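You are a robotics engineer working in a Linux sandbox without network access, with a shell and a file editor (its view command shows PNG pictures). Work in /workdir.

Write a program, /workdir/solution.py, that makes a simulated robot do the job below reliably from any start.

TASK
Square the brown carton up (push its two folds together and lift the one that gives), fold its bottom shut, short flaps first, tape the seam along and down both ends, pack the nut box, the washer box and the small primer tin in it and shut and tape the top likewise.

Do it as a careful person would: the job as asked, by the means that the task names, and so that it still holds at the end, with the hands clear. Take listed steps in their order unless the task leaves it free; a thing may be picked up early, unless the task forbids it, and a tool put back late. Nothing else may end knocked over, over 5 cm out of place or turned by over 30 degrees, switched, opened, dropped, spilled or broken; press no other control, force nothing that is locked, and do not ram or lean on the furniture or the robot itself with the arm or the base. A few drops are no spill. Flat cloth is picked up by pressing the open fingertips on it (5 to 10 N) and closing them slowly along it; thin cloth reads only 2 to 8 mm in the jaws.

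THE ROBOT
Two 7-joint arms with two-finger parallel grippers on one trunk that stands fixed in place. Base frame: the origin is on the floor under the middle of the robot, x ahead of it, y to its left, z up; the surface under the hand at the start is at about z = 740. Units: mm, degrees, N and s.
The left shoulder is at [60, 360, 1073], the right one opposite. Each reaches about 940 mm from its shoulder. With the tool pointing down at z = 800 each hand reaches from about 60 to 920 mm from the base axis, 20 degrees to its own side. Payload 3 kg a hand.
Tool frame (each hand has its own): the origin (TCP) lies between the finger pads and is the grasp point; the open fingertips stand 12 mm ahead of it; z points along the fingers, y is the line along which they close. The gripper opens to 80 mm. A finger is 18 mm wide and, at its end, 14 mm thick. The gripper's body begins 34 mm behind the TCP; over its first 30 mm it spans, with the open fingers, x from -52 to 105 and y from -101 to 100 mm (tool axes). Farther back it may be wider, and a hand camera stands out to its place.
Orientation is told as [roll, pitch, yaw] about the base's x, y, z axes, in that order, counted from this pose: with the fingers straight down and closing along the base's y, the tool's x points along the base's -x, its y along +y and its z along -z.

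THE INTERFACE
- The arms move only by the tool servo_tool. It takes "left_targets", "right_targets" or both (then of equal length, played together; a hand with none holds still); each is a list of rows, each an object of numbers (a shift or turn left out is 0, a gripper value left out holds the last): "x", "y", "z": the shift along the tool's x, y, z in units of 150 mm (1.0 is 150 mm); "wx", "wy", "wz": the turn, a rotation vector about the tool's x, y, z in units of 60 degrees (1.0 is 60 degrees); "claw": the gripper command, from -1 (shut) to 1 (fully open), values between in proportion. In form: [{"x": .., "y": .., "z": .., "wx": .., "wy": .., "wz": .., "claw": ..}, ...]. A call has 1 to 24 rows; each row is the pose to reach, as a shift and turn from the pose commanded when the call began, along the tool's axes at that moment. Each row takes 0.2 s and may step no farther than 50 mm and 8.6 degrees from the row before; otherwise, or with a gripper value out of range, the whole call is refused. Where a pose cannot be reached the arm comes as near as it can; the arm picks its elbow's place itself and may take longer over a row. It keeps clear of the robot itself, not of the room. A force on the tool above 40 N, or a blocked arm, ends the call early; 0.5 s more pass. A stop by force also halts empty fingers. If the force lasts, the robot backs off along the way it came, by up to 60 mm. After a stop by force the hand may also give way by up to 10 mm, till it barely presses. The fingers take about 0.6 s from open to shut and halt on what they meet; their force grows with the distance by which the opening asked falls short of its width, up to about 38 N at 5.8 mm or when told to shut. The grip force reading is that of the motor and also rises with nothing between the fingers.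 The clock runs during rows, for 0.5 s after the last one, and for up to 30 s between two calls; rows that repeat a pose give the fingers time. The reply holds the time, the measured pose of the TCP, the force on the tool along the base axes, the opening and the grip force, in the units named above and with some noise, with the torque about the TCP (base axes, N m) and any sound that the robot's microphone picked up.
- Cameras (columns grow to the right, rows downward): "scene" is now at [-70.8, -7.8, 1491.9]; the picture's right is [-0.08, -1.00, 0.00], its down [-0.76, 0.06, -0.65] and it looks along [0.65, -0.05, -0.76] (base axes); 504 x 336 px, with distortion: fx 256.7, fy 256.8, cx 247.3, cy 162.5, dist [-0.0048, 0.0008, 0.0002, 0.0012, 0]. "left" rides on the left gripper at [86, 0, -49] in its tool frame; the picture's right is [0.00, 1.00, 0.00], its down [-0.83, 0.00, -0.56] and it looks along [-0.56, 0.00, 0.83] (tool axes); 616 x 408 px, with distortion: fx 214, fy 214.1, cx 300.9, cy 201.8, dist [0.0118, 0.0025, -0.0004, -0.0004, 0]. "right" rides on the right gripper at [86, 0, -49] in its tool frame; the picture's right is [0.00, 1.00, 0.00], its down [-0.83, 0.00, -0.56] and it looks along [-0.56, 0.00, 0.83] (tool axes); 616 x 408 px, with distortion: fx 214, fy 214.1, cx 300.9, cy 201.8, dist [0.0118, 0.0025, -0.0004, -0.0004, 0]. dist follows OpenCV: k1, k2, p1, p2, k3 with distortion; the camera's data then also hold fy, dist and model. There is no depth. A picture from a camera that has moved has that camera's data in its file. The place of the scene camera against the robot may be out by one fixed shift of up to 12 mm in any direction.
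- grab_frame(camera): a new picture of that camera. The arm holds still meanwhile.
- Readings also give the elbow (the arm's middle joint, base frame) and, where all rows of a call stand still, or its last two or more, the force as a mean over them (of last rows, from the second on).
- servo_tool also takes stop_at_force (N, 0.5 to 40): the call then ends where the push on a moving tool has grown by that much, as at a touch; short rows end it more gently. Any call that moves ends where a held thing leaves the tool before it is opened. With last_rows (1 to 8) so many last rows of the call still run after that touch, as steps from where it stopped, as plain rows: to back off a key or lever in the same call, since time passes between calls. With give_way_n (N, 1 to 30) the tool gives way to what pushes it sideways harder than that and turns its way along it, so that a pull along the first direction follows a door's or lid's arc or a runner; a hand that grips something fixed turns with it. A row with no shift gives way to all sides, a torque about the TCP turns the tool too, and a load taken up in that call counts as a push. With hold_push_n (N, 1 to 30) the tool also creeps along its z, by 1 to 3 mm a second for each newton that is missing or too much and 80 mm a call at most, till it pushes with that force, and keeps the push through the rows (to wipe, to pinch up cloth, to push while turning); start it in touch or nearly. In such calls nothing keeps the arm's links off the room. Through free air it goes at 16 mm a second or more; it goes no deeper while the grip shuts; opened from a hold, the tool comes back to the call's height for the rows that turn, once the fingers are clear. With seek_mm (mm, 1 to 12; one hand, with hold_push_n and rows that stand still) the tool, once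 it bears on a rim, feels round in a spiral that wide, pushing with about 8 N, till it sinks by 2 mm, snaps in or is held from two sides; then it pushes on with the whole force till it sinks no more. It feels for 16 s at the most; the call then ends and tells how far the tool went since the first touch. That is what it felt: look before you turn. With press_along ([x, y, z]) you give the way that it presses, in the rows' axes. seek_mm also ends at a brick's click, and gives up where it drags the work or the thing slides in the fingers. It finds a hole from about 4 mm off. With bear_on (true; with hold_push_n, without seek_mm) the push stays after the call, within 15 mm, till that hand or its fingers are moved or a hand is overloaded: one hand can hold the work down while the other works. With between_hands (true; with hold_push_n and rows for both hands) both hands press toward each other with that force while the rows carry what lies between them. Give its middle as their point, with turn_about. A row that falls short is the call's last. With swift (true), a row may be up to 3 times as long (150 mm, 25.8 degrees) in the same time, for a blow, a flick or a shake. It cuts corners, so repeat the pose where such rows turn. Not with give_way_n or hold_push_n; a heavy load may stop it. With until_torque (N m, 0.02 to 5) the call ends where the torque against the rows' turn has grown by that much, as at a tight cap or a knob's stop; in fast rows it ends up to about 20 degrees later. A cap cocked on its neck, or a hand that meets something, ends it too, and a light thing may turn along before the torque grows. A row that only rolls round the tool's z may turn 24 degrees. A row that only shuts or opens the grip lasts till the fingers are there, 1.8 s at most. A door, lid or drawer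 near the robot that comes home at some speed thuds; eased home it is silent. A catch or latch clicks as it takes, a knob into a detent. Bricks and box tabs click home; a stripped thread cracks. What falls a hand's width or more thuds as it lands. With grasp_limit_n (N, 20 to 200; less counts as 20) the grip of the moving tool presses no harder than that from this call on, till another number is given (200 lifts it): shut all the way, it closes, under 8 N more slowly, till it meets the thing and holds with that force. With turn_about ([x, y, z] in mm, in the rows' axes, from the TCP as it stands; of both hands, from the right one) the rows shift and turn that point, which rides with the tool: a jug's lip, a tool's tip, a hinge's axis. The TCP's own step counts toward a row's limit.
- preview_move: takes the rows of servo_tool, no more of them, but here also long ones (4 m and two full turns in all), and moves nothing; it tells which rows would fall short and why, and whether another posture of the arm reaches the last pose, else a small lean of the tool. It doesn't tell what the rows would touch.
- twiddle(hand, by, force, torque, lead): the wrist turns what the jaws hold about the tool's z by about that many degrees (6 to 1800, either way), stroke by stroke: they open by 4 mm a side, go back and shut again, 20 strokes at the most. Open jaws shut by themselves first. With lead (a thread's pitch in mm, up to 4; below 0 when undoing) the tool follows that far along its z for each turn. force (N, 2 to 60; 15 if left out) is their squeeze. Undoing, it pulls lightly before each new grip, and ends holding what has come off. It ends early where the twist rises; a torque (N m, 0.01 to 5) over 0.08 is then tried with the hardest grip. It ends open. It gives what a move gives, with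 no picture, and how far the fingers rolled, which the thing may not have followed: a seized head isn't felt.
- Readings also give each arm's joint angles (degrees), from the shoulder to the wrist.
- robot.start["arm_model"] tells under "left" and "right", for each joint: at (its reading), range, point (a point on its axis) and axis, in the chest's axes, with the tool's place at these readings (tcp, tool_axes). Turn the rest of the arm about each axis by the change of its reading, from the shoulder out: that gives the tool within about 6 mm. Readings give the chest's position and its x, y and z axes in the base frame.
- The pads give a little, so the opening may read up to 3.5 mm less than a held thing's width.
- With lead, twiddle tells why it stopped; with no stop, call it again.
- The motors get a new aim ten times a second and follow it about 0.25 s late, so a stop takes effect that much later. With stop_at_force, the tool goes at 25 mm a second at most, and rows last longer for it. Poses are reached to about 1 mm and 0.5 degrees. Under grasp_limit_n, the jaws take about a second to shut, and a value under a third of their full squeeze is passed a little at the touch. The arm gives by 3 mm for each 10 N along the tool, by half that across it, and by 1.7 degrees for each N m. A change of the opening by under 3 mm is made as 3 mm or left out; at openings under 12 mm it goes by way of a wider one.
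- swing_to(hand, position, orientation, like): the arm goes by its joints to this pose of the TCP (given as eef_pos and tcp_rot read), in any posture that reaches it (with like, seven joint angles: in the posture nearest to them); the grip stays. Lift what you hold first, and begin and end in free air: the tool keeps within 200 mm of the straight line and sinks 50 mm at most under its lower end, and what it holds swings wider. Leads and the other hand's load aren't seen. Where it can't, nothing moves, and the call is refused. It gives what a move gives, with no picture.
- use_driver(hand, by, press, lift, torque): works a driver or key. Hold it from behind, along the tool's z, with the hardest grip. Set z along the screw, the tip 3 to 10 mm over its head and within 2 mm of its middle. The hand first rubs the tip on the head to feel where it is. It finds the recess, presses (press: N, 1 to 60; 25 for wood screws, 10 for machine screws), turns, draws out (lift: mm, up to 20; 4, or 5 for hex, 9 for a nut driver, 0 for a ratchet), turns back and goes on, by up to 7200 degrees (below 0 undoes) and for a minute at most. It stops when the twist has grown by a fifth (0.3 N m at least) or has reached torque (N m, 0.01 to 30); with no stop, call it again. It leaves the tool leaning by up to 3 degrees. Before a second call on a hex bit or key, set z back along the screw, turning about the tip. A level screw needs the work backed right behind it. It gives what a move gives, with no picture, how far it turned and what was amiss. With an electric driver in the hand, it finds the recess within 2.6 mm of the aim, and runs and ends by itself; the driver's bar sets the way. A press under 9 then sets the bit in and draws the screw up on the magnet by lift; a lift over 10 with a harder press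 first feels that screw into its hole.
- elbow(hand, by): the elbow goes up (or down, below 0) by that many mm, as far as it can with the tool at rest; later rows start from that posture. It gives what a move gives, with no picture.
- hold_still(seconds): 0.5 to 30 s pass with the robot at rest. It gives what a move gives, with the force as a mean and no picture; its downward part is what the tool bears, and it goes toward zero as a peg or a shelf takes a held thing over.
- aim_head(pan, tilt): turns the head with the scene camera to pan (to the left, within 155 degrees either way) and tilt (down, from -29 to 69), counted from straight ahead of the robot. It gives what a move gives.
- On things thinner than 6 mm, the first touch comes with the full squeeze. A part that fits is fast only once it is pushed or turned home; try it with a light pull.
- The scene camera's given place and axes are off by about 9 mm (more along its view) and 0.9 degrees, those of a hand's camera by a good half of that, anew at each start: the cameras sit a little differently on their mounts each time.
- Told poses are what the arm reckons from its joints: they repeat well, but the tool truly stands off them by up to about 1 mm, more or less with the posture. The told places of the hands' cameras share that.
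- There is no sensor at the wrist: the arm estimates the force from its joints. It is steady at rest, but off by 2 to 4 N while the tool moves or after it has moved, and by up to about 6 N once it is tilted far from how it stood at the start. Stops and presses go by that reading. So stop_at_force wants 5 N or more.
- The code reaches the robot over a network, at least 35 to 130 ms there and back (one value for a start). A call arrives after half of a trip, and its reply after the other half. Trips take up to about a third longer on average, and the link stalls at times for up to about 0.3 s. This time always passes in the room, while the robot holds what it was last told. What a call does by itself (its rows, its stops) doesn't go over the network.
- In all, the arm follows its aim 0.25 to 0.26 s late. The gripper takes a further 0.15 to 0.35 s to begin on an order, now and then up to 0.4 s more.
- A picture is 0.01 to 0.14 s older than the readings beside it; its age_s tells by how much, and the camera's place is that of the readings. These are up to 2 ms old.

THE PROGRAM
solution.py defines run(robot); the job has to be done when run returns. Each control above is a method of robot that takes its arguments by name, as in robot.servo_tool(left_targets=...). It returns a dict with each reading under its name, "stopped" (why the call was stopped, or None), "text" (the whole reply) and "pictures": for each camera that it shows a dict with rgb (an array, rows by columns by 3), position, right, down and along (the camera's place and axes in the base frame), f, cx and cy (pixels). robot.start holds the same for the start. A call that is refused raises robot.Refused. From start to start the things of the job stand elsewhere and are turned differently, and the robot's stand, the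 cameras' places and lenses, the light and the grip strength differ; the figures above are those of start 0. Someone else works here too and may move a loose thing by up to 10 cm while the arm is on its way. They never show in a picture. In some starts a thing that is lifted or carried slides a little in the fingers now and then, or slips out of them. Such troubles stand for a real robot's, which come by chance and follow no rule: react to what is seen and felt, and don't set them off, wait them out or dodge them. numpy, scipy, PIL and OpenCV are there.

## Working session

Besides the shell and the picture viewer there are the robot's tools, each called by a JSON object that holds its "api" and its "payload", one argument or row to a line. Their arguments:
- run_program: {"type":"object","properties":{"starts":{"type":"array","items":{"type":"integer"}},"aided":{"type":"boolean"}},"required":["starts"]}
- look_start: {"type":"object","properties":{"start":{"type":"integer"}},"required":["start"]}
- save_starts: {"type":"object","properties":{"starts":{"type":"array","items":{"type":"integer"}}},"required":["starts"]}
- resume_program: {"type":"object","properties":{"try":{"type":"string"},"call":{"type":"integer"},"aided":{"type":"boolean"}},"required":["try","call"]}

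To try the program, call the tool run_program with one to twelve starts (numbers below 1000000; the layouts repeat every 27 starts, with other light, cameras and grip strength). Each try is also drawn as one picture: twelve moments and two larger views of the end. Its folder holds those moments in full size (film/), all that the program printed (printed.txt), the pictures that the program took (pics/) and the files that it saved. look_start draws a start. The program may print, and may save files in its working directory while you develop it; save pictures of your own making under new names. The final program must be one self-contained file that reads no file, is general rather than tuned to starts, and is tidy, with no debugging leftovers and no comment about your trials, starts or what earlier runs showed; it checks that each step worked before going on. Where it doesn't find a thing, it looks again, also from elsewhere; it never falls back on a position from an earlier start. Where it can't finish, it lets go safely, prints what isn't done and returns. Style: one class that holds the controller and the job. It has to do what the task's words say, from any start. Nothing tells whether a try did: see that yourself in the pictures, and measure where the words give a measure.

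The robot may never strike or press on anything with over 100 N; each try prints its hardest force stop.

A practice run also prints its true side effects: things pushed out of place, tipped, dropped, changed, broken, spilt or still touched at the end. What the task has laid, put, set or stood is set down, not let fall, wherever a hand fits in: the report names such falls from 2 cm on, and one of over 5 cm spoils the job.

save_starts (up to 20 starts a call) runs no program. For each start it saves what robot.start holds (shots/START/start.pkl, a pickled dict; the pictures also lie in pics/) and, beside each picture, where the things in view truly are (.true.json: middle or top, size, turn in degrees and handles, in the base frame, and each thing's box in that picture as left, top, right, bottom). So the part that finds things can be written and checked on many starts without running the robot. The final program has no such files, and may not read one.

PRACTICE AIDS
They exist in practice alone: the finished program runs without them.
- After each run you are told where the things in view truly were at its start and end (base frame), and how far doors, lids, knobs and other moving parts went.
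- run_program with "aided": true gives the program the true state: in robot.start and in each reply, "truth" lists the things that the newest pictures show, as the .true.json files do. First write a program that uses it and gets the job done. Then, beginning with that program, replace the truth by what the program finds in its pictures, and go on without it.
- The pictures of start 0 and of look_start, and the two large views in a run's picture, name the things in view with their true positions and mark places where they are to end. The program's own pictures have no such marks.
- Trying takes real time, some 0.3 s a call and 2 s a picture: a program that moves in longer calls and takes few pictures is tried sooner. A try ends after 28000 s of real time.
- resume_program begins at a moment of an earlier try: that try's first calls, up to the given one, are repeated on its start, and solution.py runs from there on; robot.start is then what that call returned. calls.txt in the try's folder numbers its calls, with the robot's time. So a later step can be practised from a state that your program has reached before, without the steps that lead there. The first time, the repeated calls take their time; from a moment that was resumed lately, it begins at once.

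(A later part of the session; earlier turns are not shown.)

```bash
cd /workdir && cat src/a_head.py src/b_motion.py
```

```text
"""Erect a flat carton, tape its bottom, pack three things in it, shut and tape its top.

Lengths are in mm and angles in degrees. A pose is (position, axes) in the base frame.
The carton's axes are u (along its long walls), d (across them, level) and Z (up).
"""
from functools import cache
from itertools import combinations, product

import cv2
import numpy as np
from scipy.ndimage import gaussian_filter1d
from scipy.optimize import least_squares
from scipy.spatial.transform import Rotation

X, Y, Z = np.eye(3)
SIDES = {"left": 1, "right": -1}
DOWN = np.diag([-1.0, 1.0, -1.0])
TABLE = 740.0

# The robot: fingertip, wrist, usable span from shoulder to wrist, and the hand as boxes.
TIP, WRIST_BACK, WRIST_ASIDE, SPAN = 12.4, 207.0, 88.0, (170.0, 706.0)
HAND_BOXES = [((-22, -102, -118), (22, 102, -35)), ((-52, -22, -80), (-20, 22, -44)),
              ((20, -22, -72), (105, 22, -45)), ((-50, -50, -260), (50, 50, -118))]

# The carton: inner half sizes, board, flap, and the hinges' distance from the walls' middle.
HALF_LONG, HALF_WIDE, BOARD, FLAP = 120.0, 85.0, 3.3, 86.5
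LONG_HINGE, SHORT_HINGE = 50.5, 47.0
END, LID = HALF_LONG + BOARD, LONG_HINGE + BOARD / 2
MIDDLE = {"lying": HALF_WIDE + BOARD, "bottom up": 136.5, "upright": LID}
RACK, SHORT_FLAPS, FRONT, BACK = 3, [5, 7], 4, 6
FLAT, OPEN, CREASED, SHUT = 2.0, (0, 0, 0, 0), (46, 87, 35, 87), (90, 90, 90, 90)

# The loose things: sizes, and places on the gun counted from the middle of its underside.
NUTS, WASHERS, TIN, GUN = "nut box", "washer box", "small primer tin", "tape gun"
GOODS = (NUTS, WASHERS, TIN)
SIZES = {NUTS: (85, 52, 38), WASHERS: (75, 48, 32), TIN: (54, 54, 40), GUN: (307, 125, 58)}
GUN_BOXES = [((-153, -29, 0), (-16, -7, 50)), ((-16, -50, 0), (91, 63, 58)),
             ((91, -63, 0), (154, 0, 58))]
GUN_GRIP, ROLLER = np.array([-30.5, -18.0, 29.0]), np.array([141.5, -50.5, 29.0])
HANDLE, ROLLER_RADIUS, TAB, DROOP = 22.0, 12.0, 57.0, 20.0
LEAFLET, LANE_EDGE = (430, 270), 85.0

# The part of the room that is mapped from above: its corner, cell size and cell counts.
MAP_CORNER, CELL, MAP_SHAPE = np.array([200.0, -950.0]), 2.0, (475, 725)
MAP_GRID = (np.indices(MAP_SHAPE).reshape(2, -1).T * CELL + MAP_CORNER) @ np.eye(2, 3) + TABLE * Z

# Colours as log(red / green) and log(green / blue), counted from the colour of the table.
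COLOURS = {"brown": (0, 0), "grey": (-0.14, -0.19), "blue": (-0.48, -0.58), "green": (-0.45, 0.06),
           "yellow": (0.02, 0.66), "red": (0.7, -0.14), "orange": (0.2, 0.42)}
LAYERS = [*COLOURS, "dark", "plain"]

# Pixels beside a stroke in which its edge is sought, and the least scores that count as found.
OFFSETS = np.linspace(-50, 50, 201)
MATCH, CLEAR, SURE = 0.4, 0.1, 0.16

# Where the left and the right hand stop to look over the table: y, and the camera's heading.
SURVEY = [((330, 90), (-660, 270)), ((110, 90), (-400, 270)),
          ((20, 235), (-300, 100)), ((200, 250), (-500, 90))]

# How things look from above: the height and yaws to search, and rectangles for each layer.
PATTERNS = {
    "flat carton": (11, range(-176, 0, 3), [
        ("dark", [((50, 55), (50, 130))]), ("dark", [((50, -130), (50, -55))]),
        ("dark", [((115, 5), (225, 28))]),
        ("plain", [((-110, -125), (35, 125)), ((65, -125), (280, -30)), ((65, 40), (280, 125))])]),
    "leaflet": (0, range(-30, 31, 2), [
        ("grey", [((2, -208), (24, 208))]),
        ("brown", [((-24, -208), (-2, 208)), ((-4, -250), (10, -220)), ((-4, 220), (10, 250))])]),
    NUTS: (38, range(0, 180, 10), [
        ("grey", [((-30, -17), (30, 17))]), ("blue", [((38, -22), (38, 22)), ((-38, 23), (38, 23))]),
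        ("blue", [((-38, -22), (-38, 22)), ((-38, -23), (38, -23))])]),
    WASHERS: (32, range(0, 180, 10), [
        ("grey", [((-26, -15), (26, 15))]), ("yellow", [((34, -20), (34, 20)), ((-34, 21), (34, 21))]),
        ("yellow", [((-34, -20), (-34, 20)), ((-34, -21), (34, -21))])]),
    TIN: (40, [0], [
        ("green", [((-13, -13), (13, 13))]),
        ("grey", [((24, -8), (24, 8)), ((-24, -8), (-24, 8)), ((-8, 24), (8, 24)), ((-8, -24), (8, -24))])]),
    GUN: (52, range(-180, 180, 4), [
        ("red", [((14, -15), (62, 33))]), ("red", [((-148, -26), (-28, -10))]),
        ("orange", [((83, -6), (83, 24)), ((-8, -6), (-8, 24)), ((23, 55), (53, 55)), ((23, -37), (53, -37))])]),
}


def unit(v):
    return v / np.linalg.norm(v, axis=-1, keepdims=True)


def cos(angle):
    return np.cos(np.radians(angle))


def sin(angle):
    return np.sin(np.radians(angle))


def rot(axis, angle):
    return Rotation.from_rotvec(axis * angle, degrees=True).as_matrix()


def frame(z, x):
    """Tool axes with the fingers along z and the camera on the side of x."""
    x = unit(x - z * (x @ z))
    return np.column_stack([x, np.cross(z, x), z])


def placed(pose, points):
    return pose[0] + np.asarray(points, float) @ pose[1].T


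def box_points(boxes, pitch=15.0):
    """Points that fill boxes given by their two far corners."""
    grids = [np.meshgrid(*[np.linspace(a, b, 2 + int(abs(b - a) / pitch)) for a, b in zip(*box)])
             for box in boxes]
    return np.vstack([np.stack(grid, -1).reshape(-1, len(grid)) for grid in grids])


@cache
def box_edges(box, pitch):
    """Short strokes, as pairs of points, along the edges of a box."""
    strokes = []
    for axis, (low, high) in enumerate(zip(*box)):
        stations = [set(ends) for ends in zip(*box)]
        stations[axis] = np.linspace(low, high, 2 + int((high - low) / pitch))[1:-1]
        strokes += [(point, point + np.eye(3)[axis]) for point in product(*stations)]
    return np.array(strokes)


def ring(centre, radius):
    """Short strokes along a level circle."""
    angles = np.arange(0, 360, 10)[:, None] + np.array([0, 1])
    return centre + radius * np.stack([cos(angles), sin(angles), 0 * angles], -1)


def standing(x, y, yaw):
    """The pose of a thing that stands on the table."""
    return np.array([x, y, TABLE]), rot(Z, yaw)


def cells(points):
    """Rows and columns of the map under these points."""
    index = np.rint((points[..., :2] - MAP_CORNER) / CELL).astype(int)
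    return tuple(np.moveaxis(np.clip(index, 0, np.array(MAP_SHAPE) - 1), -1, 0))


class CartonPacker:
    """Moves the arms, finds things in the pictures and does the job step by step."""

    def __init__(self, robot):
        self.robot = robot
        self.readings = robot.start
        self.arms = robot.start["arm_model"]
        self.chest = np.array(robot.start["chest position"], float)
        self.aim = {hand: self.pose(hand) for hand in SIDES}
        self.heard = ""
        self.mounts = {hand: np.zeros(6) for hand in SIDES}
        self.table_colour = {}
        self.views = []
        self.random = np.random.default_rng(0)
        self.backdrop = np.full(MAP_SHAPE, TABLE, np.float32)
        self.table_edge = None
        self.on_table = None
        self.things = {}    # name: pose of each thing that lies loose on the table
        self.sizes = dict(SIZES)
        self.held = {}      # hand: (name, pose in the tool's axes)
        self.packed = set()
        self.stance = "lying"
        self.carton = None  # x, y, yaw, corner angle, then front, right, back and left flap
        self.gun_home = None  # where the gun lay, for as long as it is away from there

    # ------------------------------------------------------------------ arms

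    def pose(self, hand):
        turn = Rotation.from_euler("xyz", self.readings[hand + "_tcp_rot"], degrees=True)
        return np.array(self.readings[hand + "_eef_pos"], float), turn.as_matrix() @ DOWN

    def force(self, hand):
        return np.array(self.readings[hand + "_contact_force"], float)

    def joints(self, hand):
        return np.array(self.readings[hand + "_joint angles"], float)

    def row(self, hand, pose, opening):
        origin, axes = self.aim[hand]
        turn = Rotation.from_matrix(axes.T @ pose[1]).as_rotvec(degrees=True)
        values = [*((pose[0] - origin) @ axes / 150), *(turn / 60)]
        if opening is not None:
            values.append(opening / 40 - 1)
        return dict(zip(("x", "y", "z", "wx", "wy", "wz", "claw"), map(float, values)))

    def move(self, ways, step=40.0, opening=None, **options):
        """Lead the hands together through their lists of poses, by at most `step` a row.

        A load is led more gently, since a jerk would turn it in the fingers.
        """
        fine = {hand: [self.aim[hand]] for hand in ways}
        step, swing = (min(step, 16), 4.5) if self.held.keys() & ways.keys() else (step, 8.4)
        for goals in zip(*ways.values()):
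            legs = [(way, way[-1], goal[0] - way[-1][0],
                     Rotation.from_matrix(way[-1][1].T @ goal[1]).as_rotvec(degrees=True))
                    for way, goal in zip(fine.values(), goals)]
            count = 1 + int(max(max(np.linalg.norm(shift) / step, np.linalg.norm(turn) / swing)
                                for _, _, shift, turn in legs))
            for way, (origin, axes), shift, turn in legs:
                way += [(origin + k * shift, axes @ rot(turn, k))
                        for k in np.arange(1, count + 1) / count]
        self.heard = ""
        for first in range(1, max(map(len, fine.values())), 20):
            part = {hand: way[first:first + 20] for hand, way in fine.items()}
            rows = {hand + "_targets": [self.row(hand, pose, opening) for pose in way]
                    for hand, way in part.items()}
            self.readings = self.robot.servo_tool(**rows, **options)
            self.review({hand: way[-1] for hand, way in part.items()}, "stop_at_force" in options)
            if self.readings["stopped"]:
                break

    def review(self, goals, touch_expected):
        """Note sounds, lost loads and the hands' new aims; raise if the call went wrong."""
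        text, stopped = self.readings["text"], self.readings["stopped"]
        self.heard += "".join(line for line in text.splitlines() if line.startswith("heard"))
        lost = [self.held.pop(hand)[0] for hand in list(self.held)
                if self.readings[hand + "_opening"] < 12
                or (hand in goals and "left the tool" in (stopped or ""))]
        missed = False
        for hand, goal in goals.items():
            place, axes = self.pose(hand)
            miss = np.linalg.norm(place - goal[0]) + 100 * np.abs(axes - goal[1]).max()
            short = f"{hand} hand out of reach" in text
            self.aim[hand] = (place, axes) if stopped or (short and miss > 3) else goal
            missed |= short and miss > 15
        if lost:
            raise RuntimeError(f"the {lost[0]} slipped out of the fingers")
        if missed or (stopped and not touch_expected):
            raise RuntimeError(stopped or "a pose was out of reach")

    def shift(self, hand, by, **options):
        place, tool = self.aim[hand]
        self.move({hand: [(self.within_reach(hand, place + by, tool), tool)]}, **options)

    def grip(self, hand, opening, squeeze=200):
        self.move({hand: [self.aim[hand]] * 2}, opening=opening, grasp_limit_n=squeeze)
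        return self.readings[hand + "_opening"]

    def forward(self, hand, joints):
        """The tool's pose and the joints' points and axes at these joint angles."""
        arm, turn, shift, points, axes = self.arms[hand], np.eye(3), self.chest, [], []
        for axis, point, angle in zip(arm["axis"], arm["point"], np.radians(joints - arm["at"])):
            points.append(turn @ point + shift)
            axes.append(turn @ axis)
            turn = turn @ cv2.Rodrigues(np.array(axis) * angle)[0]
            shift = points[-1] - turn @ point
        tool = turn @ np.transpose(arm["tool_axes"])
        return turn @ arm["tcp"] + shift, tool, np.array(points), np.array(axes)

    def posture(self, hand, pose):
        """Joint angles for a pose, with the elbow up and the joints far from their ends."""
        arm, found = self.arms[hand], []
        low, high = np.transpose(arm["range"])
        wrist, sense = pose[0] - WRIST_BACK * pose[1][:, 2] - arm["point"][0], arm["axis"][0][2]
        for forearm in (0, 110, -110):
            bearing = sense * np.degrees(np.arctan2(wrist[1], wrist[0]))
            joints = np.array([bearing, 20, 0, 110, forearm, 70, -45])
            tool = self.forward(hand, joints)[1]
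            x = Rotation.align_vectors(tool[:, 2], pose[1][:, 2])[0].apply(pose[1][:, 0]) @ tool
            joints[6] += sense * np.degrees(np.arctan2(x[1], x[0]))
            for count in range(60):
                place, tool, points, axes = self.forward(hand, joints)
                miss = np.r_[(pose[0] - place) / 300, cv2.Rodrigues(pose[1] @ tool.T)[0].ravel()]
                slope = np.vstack([np.cross(axes, place - points).T / 300, axes.T])
                inverse = slope.T @ np.linalg.inv(slope @ slope.T + 1e-3 * np.eye(6))
                used = (2 * joints - low - high) / (high - low)
                ease = -0.25 * (used ** 5 + 0.25 * np.eye(7)[2] * used) * (count < 50)
                change = inverse @ (miss - slope @ ease) + ease
                change /= max(1.0, 4 * np.abs(change).max())
                joints = np.clip(joints + np.degrees(change), low, high)
            found.append((100 * np.linalg.norm(miss) + np.sum(used ** 6) + 0.75 * used[2] ** 2,
                          joints))
        return min(found, key=lambda pair: pair[0])[1]

    def span(self, hand, place, fingers):
        """Distance from shoulder to wrist with the TCP at `place` and the fingers that way."""
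        arm = place - WRIST_BACK * fingers - self.chest - self.arms[hand]["point"][0]
        across = np.linalg.norm(np.cross(arm, fingers), axis=-1)
        return np.hypot(arm @ fingers, across - WRIST_ASIDE)

    def bulk(self, name):
        """Boxes that enclose a thing, in its own axes."""
        length, width, height = self.sizes[name]
        whole = (-length / 2, -width / 2, 0), (length / 2, width / 2, height)
        return GUN_BOXES if name == GUN else [whole]

    @staticmethod
    def hand_boxes(opening):
        half = opening / 2
        finger = np.array([((-9, half, -10), (9, half + 14, TIP)),
                           ((-10, half, -35), (10, half + 32, -14))])
        return [*HAND_BOXES, *finger, *(finger * (1, -1, 1))]

    def relief(self, margin, without=None):
        """A map of the heights of all that stands on the table, grown sideways by `margin`."""
        solids = [placed(pose, box_points([box], 999)) for name, pose in self.things.items()
                  if name != without for box in self.bulk(name)]
        if self.carton is not None and without != "carton":
            solids.append(self.carton_shape(self.carton)[0][:, 0])
        heights = self.backdrop
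        for corners in solids:
            outline = cv2.convexHull(np.int32(np.column_stack(cells(corners)[::-1])))
            block = cv2.fillConvexPoly(np.zeros_like(heights), outline, corners[:, 2].max())
            heights = np.maximum(heights, block)
        size = 1 + 2 * round(margin / CELL)
        return cv2.dilate(heights, cv2.getStructuringElement(cv2.MORPH_ELLIPSE, (size, size)))

    def travel(self, goals, opening=None):
        """Take hands to poses over whatever is in the way, turning them as the joints allow."""
        heights, plans, count = self.relief(40), {}, 2
        for hand, goal in goals.items():
            if abs(self.joints(hand)[2]) > 70 and hand not in self.held:
                self.unwind(hand)
            now = self.joints(hand)
            plans[hand] = now, self.posture(hand, goal) - now
            tools = Rotation.from_matrix([self.forward(hand, now + k * plans[hand][1])[1]
                                          for k in np.linspace(0, 1, 9)])
            turn = 8 * np.degrees((tools[:-1].inv() * tools[1:]).magnitude()).max()
            distance = np.linalg.norm(goal[0] - self.aim[hand][0])
            count = max(count, 2 + int(max(turn / 8, distance / 40)))
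        ways = {}
        for hand, (now, change) in plans.items():
            body, share = box_points(self.hand_boxes(80)), np.linspace(0, 1, count)
            if hand in self.held:
                name, in_hand = self.held[hand]
                load = placed(in_hand, box_points(self.bulk(name)))
                body = np.vstack([body, load, load @ rot(Y, -DROOP)])
            (start, first), (end, last) = self.aim[hand], goals[hand]
            tools = [first, *[self.forward(hand, now + k * change)[1] for k in share[1:-1]], last]
            ways[hand] = [self.cleared(hand, start + k * (end - start), tool, body, heights)
                          for k, tool in zip(share, tools)] + [goals[hand]]
        self.move(ways, 49, opening)
        for hand in goals:
            if np.linalg.norm(self.pose(hand)[0] - self.aim[hand][0]) > 1.5:
                self.aim[hand] = self.pose(hand)[0], self.aim[hand][1]

    def unwind(self, hand):
        """Swing back a shoulder that has turned round, as it may under an upright upper arm."""
        self.shift(hand, 50 * Z)
        self.readings = self.robot.swing_to(
            hand=hand, position=self.readings[hand + "_eef_pos"],
            orientation=self.readings[hand + "_tcp_rot"],
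            like=self.posture(hand, self.aim[hand]).tolist())
        self.aim[hand] = self.pose(hand)

    def within_reach(self, hand, place, tool):
        """The place, drawn toward the shoulder if the arm is too short for it."""
        inward = unit((self.chest + self.arms[hand]["point"][0] - place) * (1, 1, 0))
        for _ in range(4):
            place = place + inward * max(0.0, self.span(hand, place, tool[:, 2]) - SPAN[1])
        return place

    def cleared(self, hand, place, tool, body, heights):
        """The pose raised till the hand clears the relief, and drawn in till it is in reach."""
        tool = frame(unit(tool[:, 2]), tool[:, 0])
        for _ in range(2):
            points = placed((place, tool), body)
            lift = max(0.0, np.max(heights[cells(points)] + 22 - points[:, 2]))
            place = self.within_reach(hand, place + lift * Z, tool)
        return place, tool

    def best_spot(self, region, yaws, rests, needs, poses, without="carton"):
        """The x, y, yaw in a region with the most room and reach to spare for some work.

        In the axes of the spot: `rests` are points that have to be over the table, `needs`
        rectangles that have to be free, and `poses` (hand, pose) pairs to be reached.
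        """
        free = (self.relief(0, without) < TABLE + 1) & self.on_table.any(0)
        room = CELL * (cv2.distanceTransform(np.uint8(free), cv2.DIST_L2, 5)
                       - cv2.distanceTransform(np.uint8(~free), cv2.DIST_L2, 5))
        spots = box_points([region], 6) @ np.eye(2, 3)
        needs, found = box_points(needs, 20) @ np.eye(2, 3), []
        for yaw in yaws:
            turn = rot(Z, yaw)
            off_middle = np.linalg.norm(spots - spots.mean(0), axis=1) + 3 * abs(yaw - np.mean(yaws))
            spare = [room[cells(spots[:, None] + needs @ turn.T)].min(1), 50 - off_middle / 6,
                     spots[:, 0] + np.min(np.array(rests) @ turn[0, :2]) - self.table_edge]
            for hand, (place, tool) in poses:
                span = self.span(hand, spots + turn @ place, turn @ tool[:, 2])
                spare += [1.5 * (SPAN[1] - span) + 10, span - SPAN[0] + 20]
            risk = np.exp(-np.array(spare) / 12).sum(0)
            found.append((risk.min(), *spots[risk.argmin(), :2], yaw))
        return np.array(min(found)[1:])

    def park(self, *hands):
        """Take hands high up to their own sides, out of the way."""
        self.travel({hand: (np.array([520, 400 * SIDES[hand] - 100, TABLE + 330]),
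                            frame(-Z, SIDES[hand] * Y - X)) for hand in hands}, 80)
```

```bash
cd /workdir && cat src/c_vision.py
```

```text
    # ------------------------------------------------------------------ pictures

    def look(self, hand):
        """A new picture by a hand's camera, with the boxes of the hands that may block it."""
        view = dict(self.robot.grab_frame(camera=hand)["pictures"][hand], hand=hand)
        view["image"] = np.log(np.float32(view["rgb"]) + 12)
        view["hands"] = [(self.pose(side), box) for side in SIDES
                         for box in self.hand_boxes(self.readings[side + "_opening"])]
        return view

    def camera(self, view):
        mount = self.mounts[view["hand"]]
        axes = np.column_stack([view["right"], view["down"], view["along"]])
        return view["position"] + axes @ mount[:3], axes @ rot(mount[3:], 1)

    def project(self, view, points):
        origin, axes = self.camera(view)
        local = (points - origin) @ axes
        x, y = np.clip(local[:, :2] / np.maximum(local[:, 2:], 1), -3, 3).T
        square, (k1, k2, p1, p2, _) = x * x + y * y, view["dist"]
        scale = 1 + square * (k1 + k2 * square) + 2 * (p1 * y + p2 * x)
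        return np.column_stack([view["cx"] + view["f"] * (x * scale + p2 * square),
                                view["cy"] + view["fy"] * (y * scale + p1 * square)])

    def visible(self, view, points, solids=()):
        """Which points lie in the picture with no hand or other solid before them."""
        origin, pixels = self.camera(view)[0], self.project(view, points)
        seen = np.all((pixels > 3) & (pixels < np.array(view["image"].shape[1::-1]) - 4), axis=1)
        for group, margin in ((view["hands"], 4), (solids, -0.3)):
            for (place, axes), box in group:
                bounds = np.sort(box, axis=0) + [[-margin], [margin]] - (origin - place) @ axes
                near, far = bounds[:, :, None] / (axes.T @ (points[seen] - origin).T + 1e-9)
                enter, leave = np.minimum(near, far).max(0), np.maximum(near, far).min(0)
                seen[seen] = (enter < 0) | (enter > np.minimum(leave, 1))
        return seen

    def layers(self, view):
        """For each pixel: which colour it has, and whether it is near print or on a plain face."""
        if "layers" in view:
            return view["layers"]
        colour = -np.diff(view["image"]) - self.table_colour[view["hand"]]
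        nearest = np.linalg.norm(colour[:, :, None] - list(COLOURS.values()), axis=3).argmin(2)
        grey = cv2.GaussianBlur(view["image"].mean(2), None, 0.8)
        dark = cv2.dilate(cv2.morphologyEx(grey, cv2.MORPH_BLACKHAT, np.ones((9, 9))), np.ones((5, 5)))
        rough = cv2.blur(np.abs(grey - cv2.blur(grey, (9, 9))), (5, 5))
        view["layers"] = np.float32(np.dstack([
            np.eye(len(COLOURS))[nearest], np.clip(dark / 0.3, 0, 1) ** 2,
            (nearest == 0) * np.exp(-rough / np.median(rough))]))
        return view["layers"]

    def top_view(self, view, image, height):
        """An image of this view laid on the map at a height, and how steeply each cell is seen."""
        points = MAP_GRID + height * Z
        pixels = np.float32(self.project(view, points)).reshape(*MAP_SHAPE, 2)
        steepness = self.visible(view, points) * unit(self.camera(view)[0] - points)[:, 2]
        return cv2.remap(image, pixels, None, cv2.INTER_LINEAR), steepness.reshape(MAP_SHAPE)

    def mosaic(self, views, height):
        """The layers on the map, each cell from the views that look down on it most steeply."""
        total, weights = 0, 1e-7
        for view in views:
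            layers, steepness = self.top_view(view, self.layers(view), height)
            weight = np.float32(steepness[:, :, None] ** 12)
            total, weights = total + weight * layers, weights + weight
        return dict(zip(LAYERS, cv2.split(total / weights)))

    def find(self, name, views):
        """Where on the table a thing's pattern matches best: (match from 0 to 1, [x, y, yaw])."""
        height, yaws, pattern = PATTERNS[name]
        layers, found = self.mosaic(views, height), []
        for yaw in yaws:
            match = self.on_table
            for layer, rectangles in pattern:
                steps = np.rint(box_points(rectangles, CELL) @ rot(Z, -yaw)[:2, :2] / CELL).astype(int)
                reach = np.abs(steps).max()
                kernel = np.zeros((2 * reach + 1,) * 2, np.float32)
                np.add.at(kernel, tuple(steps.T + reach), 1 / len(steps))
                match = match * cv2.filter2D(layers[layer], -1, kernel, borderType=cv2.BORDER_CONSTANT)
            found.append((match.max(), *MAP_GRID[match.argmax(), :2], yaw))
        return max(found)[0] ** (1 / len(pattern)), np.array(max(found)[1:])

    def calibrate(self, views):
        """Find how the cameras truly sit, so that their views of the table's grain agree."""
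        bare = self.on_table & (self.relief(12) < TABLE + 1)
        greys, masks, matches = [], [], []
        for view in views:
            grey, steepness = self.top_view(view, view["image"].mean(2), 0)
            greys.append(np.uint8(np.clip(128 + 500 * (grey - cv2.blur(grey, (13, 13))), 0, 255)))
            masks.append(cv2.erode(np.uint8(bare & (steepness > 0.55)), np.ones((21, 21))))
        for pair in combinations(range(len(views)), 2):
            a, b = pair
            marks = cv2.goodFeaturesToTrack(greys[a], 200, 0.001, 14, mask=masks[a] & masks[b])
            if marks is None:
                continue
            found, kept, _ = cv2.calcOpticalFlowPyrLK(greys[a], greys[b], marks, None)
            back = cv2.calcOpticalFlowPyrLK(greys[b], greys[a], found, None)[0]
            good = (kept > 0) & (np.linalg.norm(back - marks, axis=2) < 0.3)
            rays = []
            for index, pixels in zip(pair, (marks[good], found[good])):
                origin, axes = self.camera(views[index])
                points = (MAP_CORNER + CELL * pixels[:, ::-1]) @ np.eye(2, 3) + TABLE * Z
                rays.append((views[index], (points - origin) @ axes))
            matches.append(rays)

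        def on_table(view, rays):
            origin, axes = self.camera(view)
            rays = rays @ axes.T
            return origin[:2] + rays[:, :2] * (TABLE - origin[2]) / rays[:, 2:]

        def misses(mounts):
            self.mounts = dict(zip(SIDES, mounts.reshape(2, 6)))
            return np.concatenate([on_table(*a) - on_table(*b) for a, b in matches]).ravel()

        mounts = np.zeros(12)
        for scale in (4, 1.5, 0.6):
            mounts = least_squares(misses, mounts, loss="cauchy", f_scale=scale).x
        self.expect(np.median(np.abs(misses(mounts))) < 1, "the pictures of the table disagree")

    # ------------------------------------------------------------------ shapes

    def carton_shape(self, carton):
        """The carton's edges as strokes, and its walls and flaps as (pose, box) pairs."""
        (origin, axes), slant = standing(*carton[:3]), HALF_WIDE * rot(Z, carton[RACK]) @ X
        if self.stance == "lying":
            axes = axes @ rot(X, 90)
            origin = origin + BOARD * Z + axes @ slant
        else:
            origin = origin + MIDDLE[self.stance] * Z
        plates = []
        for wall, middle in enumerate((-slant, HALF_LONG * X, slant, -HALF_LONG * X)):
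            half, hinge = (HALF_WIDE, SHORT_HINGE) if wall % 2 else (HALF_LONG, LONG_HINGE)
            place = origin + axes @ middle
            turn = axes @ rot(Z, 180 * (wall // 2) + carton[RACK] * (wall % 2))
            plates.append(((place, turn), ((-half, -BOARD, -hinge), (half, 0, hinge))))
            for end, angle in ((0, carton[FRONT + wall]), (180, 90 * (self.stance == "upright"))):
                facing = turn @ rot(Y, end)
                plates.append(((place + hinge * facing[:, 2], facing @ rot(X, -angle)),
                               ((3 - half, -BOARD, 0), (half - 3, 0, FLAP))))
        return np.vstack([placed(pose, box_edges(box, 12)) for pose, box in plates]), plates

    def thing_shape(self, name, pose):
        """A loose thing's edges as strokes, and the boxes that hide those at its back."""
        length, width, height = self.sizes[name]
        if name == GUN:
            box = ((-153, -29, 17), (-13, -7, 41))
            strokes = [box_edges(box, 2.5), ring((37.5, 9, 53), 53.5), ring((37.5, 9, 53), 37.5),
                       ring(ROLLER + 26 * Z, ROLLER_RADIUS)]
        elif name == TIN:
            box = ((-21, -21, 0), (21, 21, height - 2))
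            strokes = [ring(40.5 * Z, 27), ring(40.5 * Z, 22.5), ring(39 * Z, 19), ring(0 * Z, 25.5)]
        else:
            box = (0.5 - length / 2, 0.5 - width / 2, 0.5), (length / 2 - 0.5, width / 2 - 0.5, height - 0.5)
            label = (-0.4 * length, -0.375 * width, height), (0.4 * length, 0.375 * width, height)
            strokes = [box_edges(box, 4), box_edges(label, 4)]
        return placed(pose, np.vstack(strokes)), [(pose, box)]

    def edge_profiles(self, view, strokes):
        """How much the picture changes across each stroke, at each of OFFSETS beside it."""
        pixels = self.project(view, strokes[:, 0])
        along = unit(self.project(view, strokes[:, 1]) - pixels)
        across = along[:, ::-1] * (1, -1)
        line = pixels[:, None] + OFFSETS[:, None] * across[:, None]
        shades = np.mean([cv2.remap(view["image"], np.float32(line + k * along[:, None]), None,
                                    cv2.INTER_LINEAR, borderMode=cv2.BORDER_REPLICATE)
                          for k in (-3, -1.5, 0, 1.5, 3)], axis=0)
        slopes = np.gradient(shades, OFFSETS, axis=1)
        change = np.hypot(slopes.mean(2), 1.5 * np.linalg.norm(np.diff(slopes), axis=2))
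        return change / (change + 0.06), pixels, across

    def fit(self, shape, guess, spread, views, rounds=3):
        """Vary a shape's parameters, by about `spread`, till its edges lie on those in the views.

        Gives how clearly the pictures show an edge at each stroke, and the parameters.
        """
        spread = np.array(spread, float)
        for width in (1, 0.4, 0.15)[:rounds]:
            strokes, solids = shape(guess)
            varied = [shape(guess + step)[0][:, 0] for step in np.diag(spread / 100)]
            profiles, slopes = [], []
            for view in views:
                seen = self.visible(view, strokes[:, 0], solids)
                if seen.any():
                    profile, pixels, across = self.edge_profiles(view, strokes[seen])
                    profiles += list(profile)
                    slopes += zip(*[100 * np.sum((self.project(view, points[seen]) - pixels) * across, 1)
                                    for points in varied])
            if len(profiles) < 30:
                return np.zeros(1), guess
            profiles, slopes = np.float32(profiles), np.array(slopes) / (OFFSETS[1] - OFFSETS[0])
            rows, middle = np.arange(len(profiles)), len(OFFSETS) // 2
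            mean, scatter = np.zeros(len(guess)), width ** 2 * np.eye(len(guess))
            for _ in range(12):
                tries = self.random.multivariate_normal(mean, scatter, 500)
                shifts = tries @ slopes.T
                blurred = gaussian_filter1d(profiles, max(1.0, 0.25 * shifts.std(0).mean()))
                columns = np.clip(np.rint(shifts).astype(int) + middle, 0, 2 * middle)
                score = blurred[rows, columns].mean(1) - 5e-4 * np.sum(tries ** 2, 1)
                best = tries[np.argsort(score)[-40:]]
                mean, scatter = best.mean(0), 0.25 * scatter + 0.75 * np.cov(best.T)
            guess = guess + mean * spread
        around = profiles[:, middle - 24:middle + 25].mean(1)
        return blurred[rows, columns[score.argmax()]] - around, guess

    def share(self, colour, points, views):
        """The share of these points, as far as the carton lets them be seen, with this colour."""
        plates, marks = self.carton_shape(self.carton)[1], [0]
        for view in views:
            pixels = self.project(view, points[self.visible(view, points, plates)])
            columns, rows = np.rint(pixels).astype(int).T
            marks += list(self.layers(view)[rows, columns, LAYERS.index(colour)])
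        return np.mean(marks)

    # ------------------------------------------------------------------ finding and checking

    def survey(self):
        """Look over the whole table with both hands and find all that is on it."""
        views = []
        for stops in SURVEY:
            self.travel({hand: (np.array([560, y, TABLE + 280]), frame(-Z, rot(Z, heading) @ X))
                         for hand, (y, heading) in zip(SIDES, stops)}, 80)
            views += [self.look(hand) for hand in SIDES]
        self.map_table(views)
        for name in ("leaflet", "flat carton", *SIZES):
            match, spot = self.find(name, views)
            self.expect(match > MATCH, f"the {name} is not to be seen")
            if name == "leaflet":
                behind, aside, _ = ((MAP_GRID - standing(*spot)[0]) @ standing(*spot)[1]).T
                wedge = np.clip(2 * behind + 8, 0, LEAFLET[1]) * (np.abs(aside) < LEAFLET[0] / 2)
                self.backdrop = np.float32(TABLE + wedge).reshape(MAP_SHAPE)
                self.on_table &= self.backdrop == TABLE
            elif name == "flat carton":
                self.carton = np.r_[spot, FLAT, OPEN]
            else:
                self.things[name] = standing(*spot)
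        self.calibrate(views)
        self.expect(self.measure_carton(views), "the carton does not show clearly")
        for name in SIZES:
            self.expect(self.measure(name, views), f"the {name} does not show clearly")

    def map_table(self, views):
        """Note the table's colour in each camera, and how far its top extends."""
        for hand in SIDES:
            tops = [self.top_view(view, view["image"], 0) for view in views if view["hand"] == hand]
            ahead = cells(self.pose(hand)[0])[0]
            self.table_colour[hand] = np.median(np.vstack(
                [-np.diff(image[ahead:][steepness[ahead:] > 0.75]) for image, steepness in tops]), 0)
        brown, middle = self.mosaic(views, 0)["brown"], MAP_SHAPE[1] // 2
        near = np.argmax(brown[:, middle - 250:middle + 250].mean(1) > 0.5)
        gaps = np.r_[0, np.flatnonzero(brown[near + 5:near + 150].mean(0) < 0.25), MAP_SHAPE[1]]
        self.table_edge = MAP_CORNER[0] + CELL * near
        self.on_table = np.zeros(MAP_SHAPE, bool)
        self.on_table[near:near + 340,
                      gaps[gaps < middle - 280].max():gaps[gaps > middle + 250].min()] = True

    def measure(self, name, views):
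        """Find a loose thing in these views and note its pose; tell whether that worked."""
        match, spot = self.find(name, views)
        edges, spot = self.fit(lambda spot: self.thing_shape(name, standing(*spot)), spot,
                               (5, 5, 5 * (name != TIN)), views)
        if match < MATCH or edges.mean() < CLEAR:
            return False
        self.things[name] = standing(*spot)
        return True

    def locate(self, name, hand):
        """Find a loose thing from where the hand is, or else from places round about."""
        if self.measure(name, [self.look(hand)]):
            return
        side, here = SIDES[hand], self.aim[hand][0]
        for ahead, aside, heading in ((0, 0, 180), (0, 150, 90), (-60, -120, 90), (100, 100, 200)):
            place = np.array([here[0] + ahead, here[1] + side * aside, TABLE + 250])
            self.look_from({hand: (place, frame(-Z, rot(Z, side * heading) @ X))})
            if self.measure(name, self.views):
                return
        raise RuntimeError(f"the {name} is not to be found")

    def look_from(self, poses):
        """Take pictures from these poses, or from as near to them as the hands can safely go."""
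        body, heights = box_points(self.hand_boxes(80)), self.relief(40)
        self.travel({hand: self.cleared(hand, *pose, body, heights)
                     for hand, pose in poses.items()}, 80)
        self.views = [self.look(hand) for hand in poses]

    def measure_carton(self, views):
        """Fit the carton's place, corner angle and flaps; tell whether they show clearly."""
        flat, flaps = self.carton[RACK] < 10, 10 * (self.stance != "lying")
        spread = np.array([12, 12, 4, 1 if flat else 8, *[flaps] * 4])

        def merit(found):
            return np.sum(found[0] - CLEAR)

        def best_of(guesses, spread):
            return max((self.fit(self.carton_shape, guess, spread, views, 1) for guess in guesses),
                       key=merit)

        def refined(guess):
            found = self.fit(self.carton_shape, guess, spread, views)
            for flap in np.eye(8)[FRONT:] if flaps else ():
                angles = [np.where(flap, angle, found[1]) for angle in (5, 30, 55, 80)]
                other = best_of(angles, 10 * flap)
                if merit(other) > merit(found) + 4:
                    found = self.fit(self.carton_shape, other[1], spread / 3, views)
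            return found

        edges, carton = found = refined(self.carton)
        if edges.mean() < SURE:
            guesses = [carton, *[self.carton + np.r_[x, y, np.zeros(6)]
                                 for x, y in product(range(-90, 91, 45), repeat=2)]]
            if flaps:
                guesses += [np.r_[self.carton[:FRONT], angles] for angles in (CREASED, SHUT)]
            else:
                guesses += [np.r_[self.carton[:3], rack, OPEN] for rack in range(20, 130, 20)]
                guesses.append(np.r_[self.find("flat carton", views)[1], FLAT, OPEN])
            edges, carton = max(found, refined(best_of(guesses, 2 * spread)[1]), key=merit)
        if edges.mean() > CLEAR:
            self.carton = carton
        return edges.mean() > CLEAR

    def inspect(self):
        """Look at the carton from both sides, if need be again from elsewhere."""
        points = self.carton_shape(self.carton)[0][:, 0]
        over = np.r_[points[:, :2].mean(0), max(points[:, 2].max() + 150, TABLE + 220)]
        for place in (over, over + (-110, 0, 70)):
            self.look_from({hand: (place + 160 * side * Y, rot(X, -20 * side) @ frame(-Z, side * Y))
                            for hand, side in SIDES.items()})
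            if self.measure_carton(self.views):
                return
        raise RuntimeError("the carton does not show clearly")

    def confirm_carton(self):
        """Make sure, from where the hands are, that the carton has not been moved meanwhile."""
        spread = np.r_[4, 4, 1.5, np.zeros(5)]
        edges, carton = self.fit(self.carton_shape, self.carton, spread,
                                 [self.look(hand) for hand in SIDES])
        self.expect(edges.mean() > CLEAR and np.all(np.abs(carton - self.carton) <= 1.5 * spread),
                    "the carton is not where it was seen")

    def check_hold(self, hand):
        """See whether the held thing has slid or turned between the fingers."""
        (name, (origin, axes)), (place, tool) = self.held[hand], self.pose(hand)

        def slid(slide):
            return rot(Y, slide[3]) @ origin + slide[:3], rot(Y, slide[3]) @ axes

        def shape(slide):
            return self.thing_shape(name, (place + tool @ slid(slide)[0], tool @ slid(slide)[1]))

        views = [self.look(hand)]
        edges, slide = max((self.fit(shape, np.array([0, 0, deeper, turn]), (4, 1, 3, 4), views)
                            for deeper, turn in product((0, 6), (0, -12, 12))),
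                           key=lambda found: found[0].mean())
        self.expect(edges.mean() > SURE and abs(slide[3]) < 7,
                    f"the {name} has turned in the fingers")
        # The fingers centre what they hold, and a slide along the gun's handle hardly shows.
        slide *= (name != GUN, 0, 1, 1)
        if np.abs(slide).max() > 2.3:
            self.held[hand] = name, slid(slide)

    def tape_contrasts(self):
        """How much redder or shinier the tape's track is than the card beside it, where in view."""
        (middle, u, d), walls = self.axes(), self.carton_shape(self.carton)[1][::3]
        track = [*product(range(-108, 109, 12), [LID + 1]),
                 *product((-END - 1, END + 1), LID - np.arange(14, 41, 8))]
        across, contrasts = np.outer([-14, -7, 7, 14, -42, -34, 34, 42], d), {}
        for view in self.views:
            image = cv2.blur(view["image"], (3, 3))
            for station in track:
                points = middle + station[0] * u + station[1] * Z + across
                if self.visible(view, points, walls).all():
                    columns, rows = np.rint(self.project(view, points)).astype(int).T
                    tape, card = image[rows, columns].reshape(2, -1, 3).mean(1)
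                    red, green, _ = tape - card
                    contrast = red - green + max(green, 0) / 2
                    contrasts[station] = max(contrasts.get(station, 0), contrast)
        return list(contrasts.values())

    def seam_taped(self):
        """Whether the long flaps are shut, with tape all along them and down both end walls."""
        if self.carton[[FRONT, BACK]].min() < 70:
            return False
        middle, u, d = self.axes()
        corners = {hand: side * unit(0.9 * d - u) for hand, side in SIDES.items()}
        self.look_from({hand: (middle + 215 * out + (LID + 100) * Z, frame(unit(-Z - out / 3), out))
                        for hand, out in corners.items()})
        self.expect(self.measure_carton(self.views), "the carton does not show clearly")
        contrasts = self.tape_contrasts()
        return len(contrasts) > 20 and min(contrasts) > 0.04

    def lies_inside(self, name):
        """Whether the thing's colour shows inside the carton, from where the left hand is."""
        inside = placed(standing(*self.carton[:3]), box_points([((-115, -82, 45), (115, 82, 45))], 3))
        colour = {NUTS: "blue", WASHERS: "yellow", TIN: "green"}[name]
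        return self.share(colour, inside, [self.look("left")]) > 0.012
```

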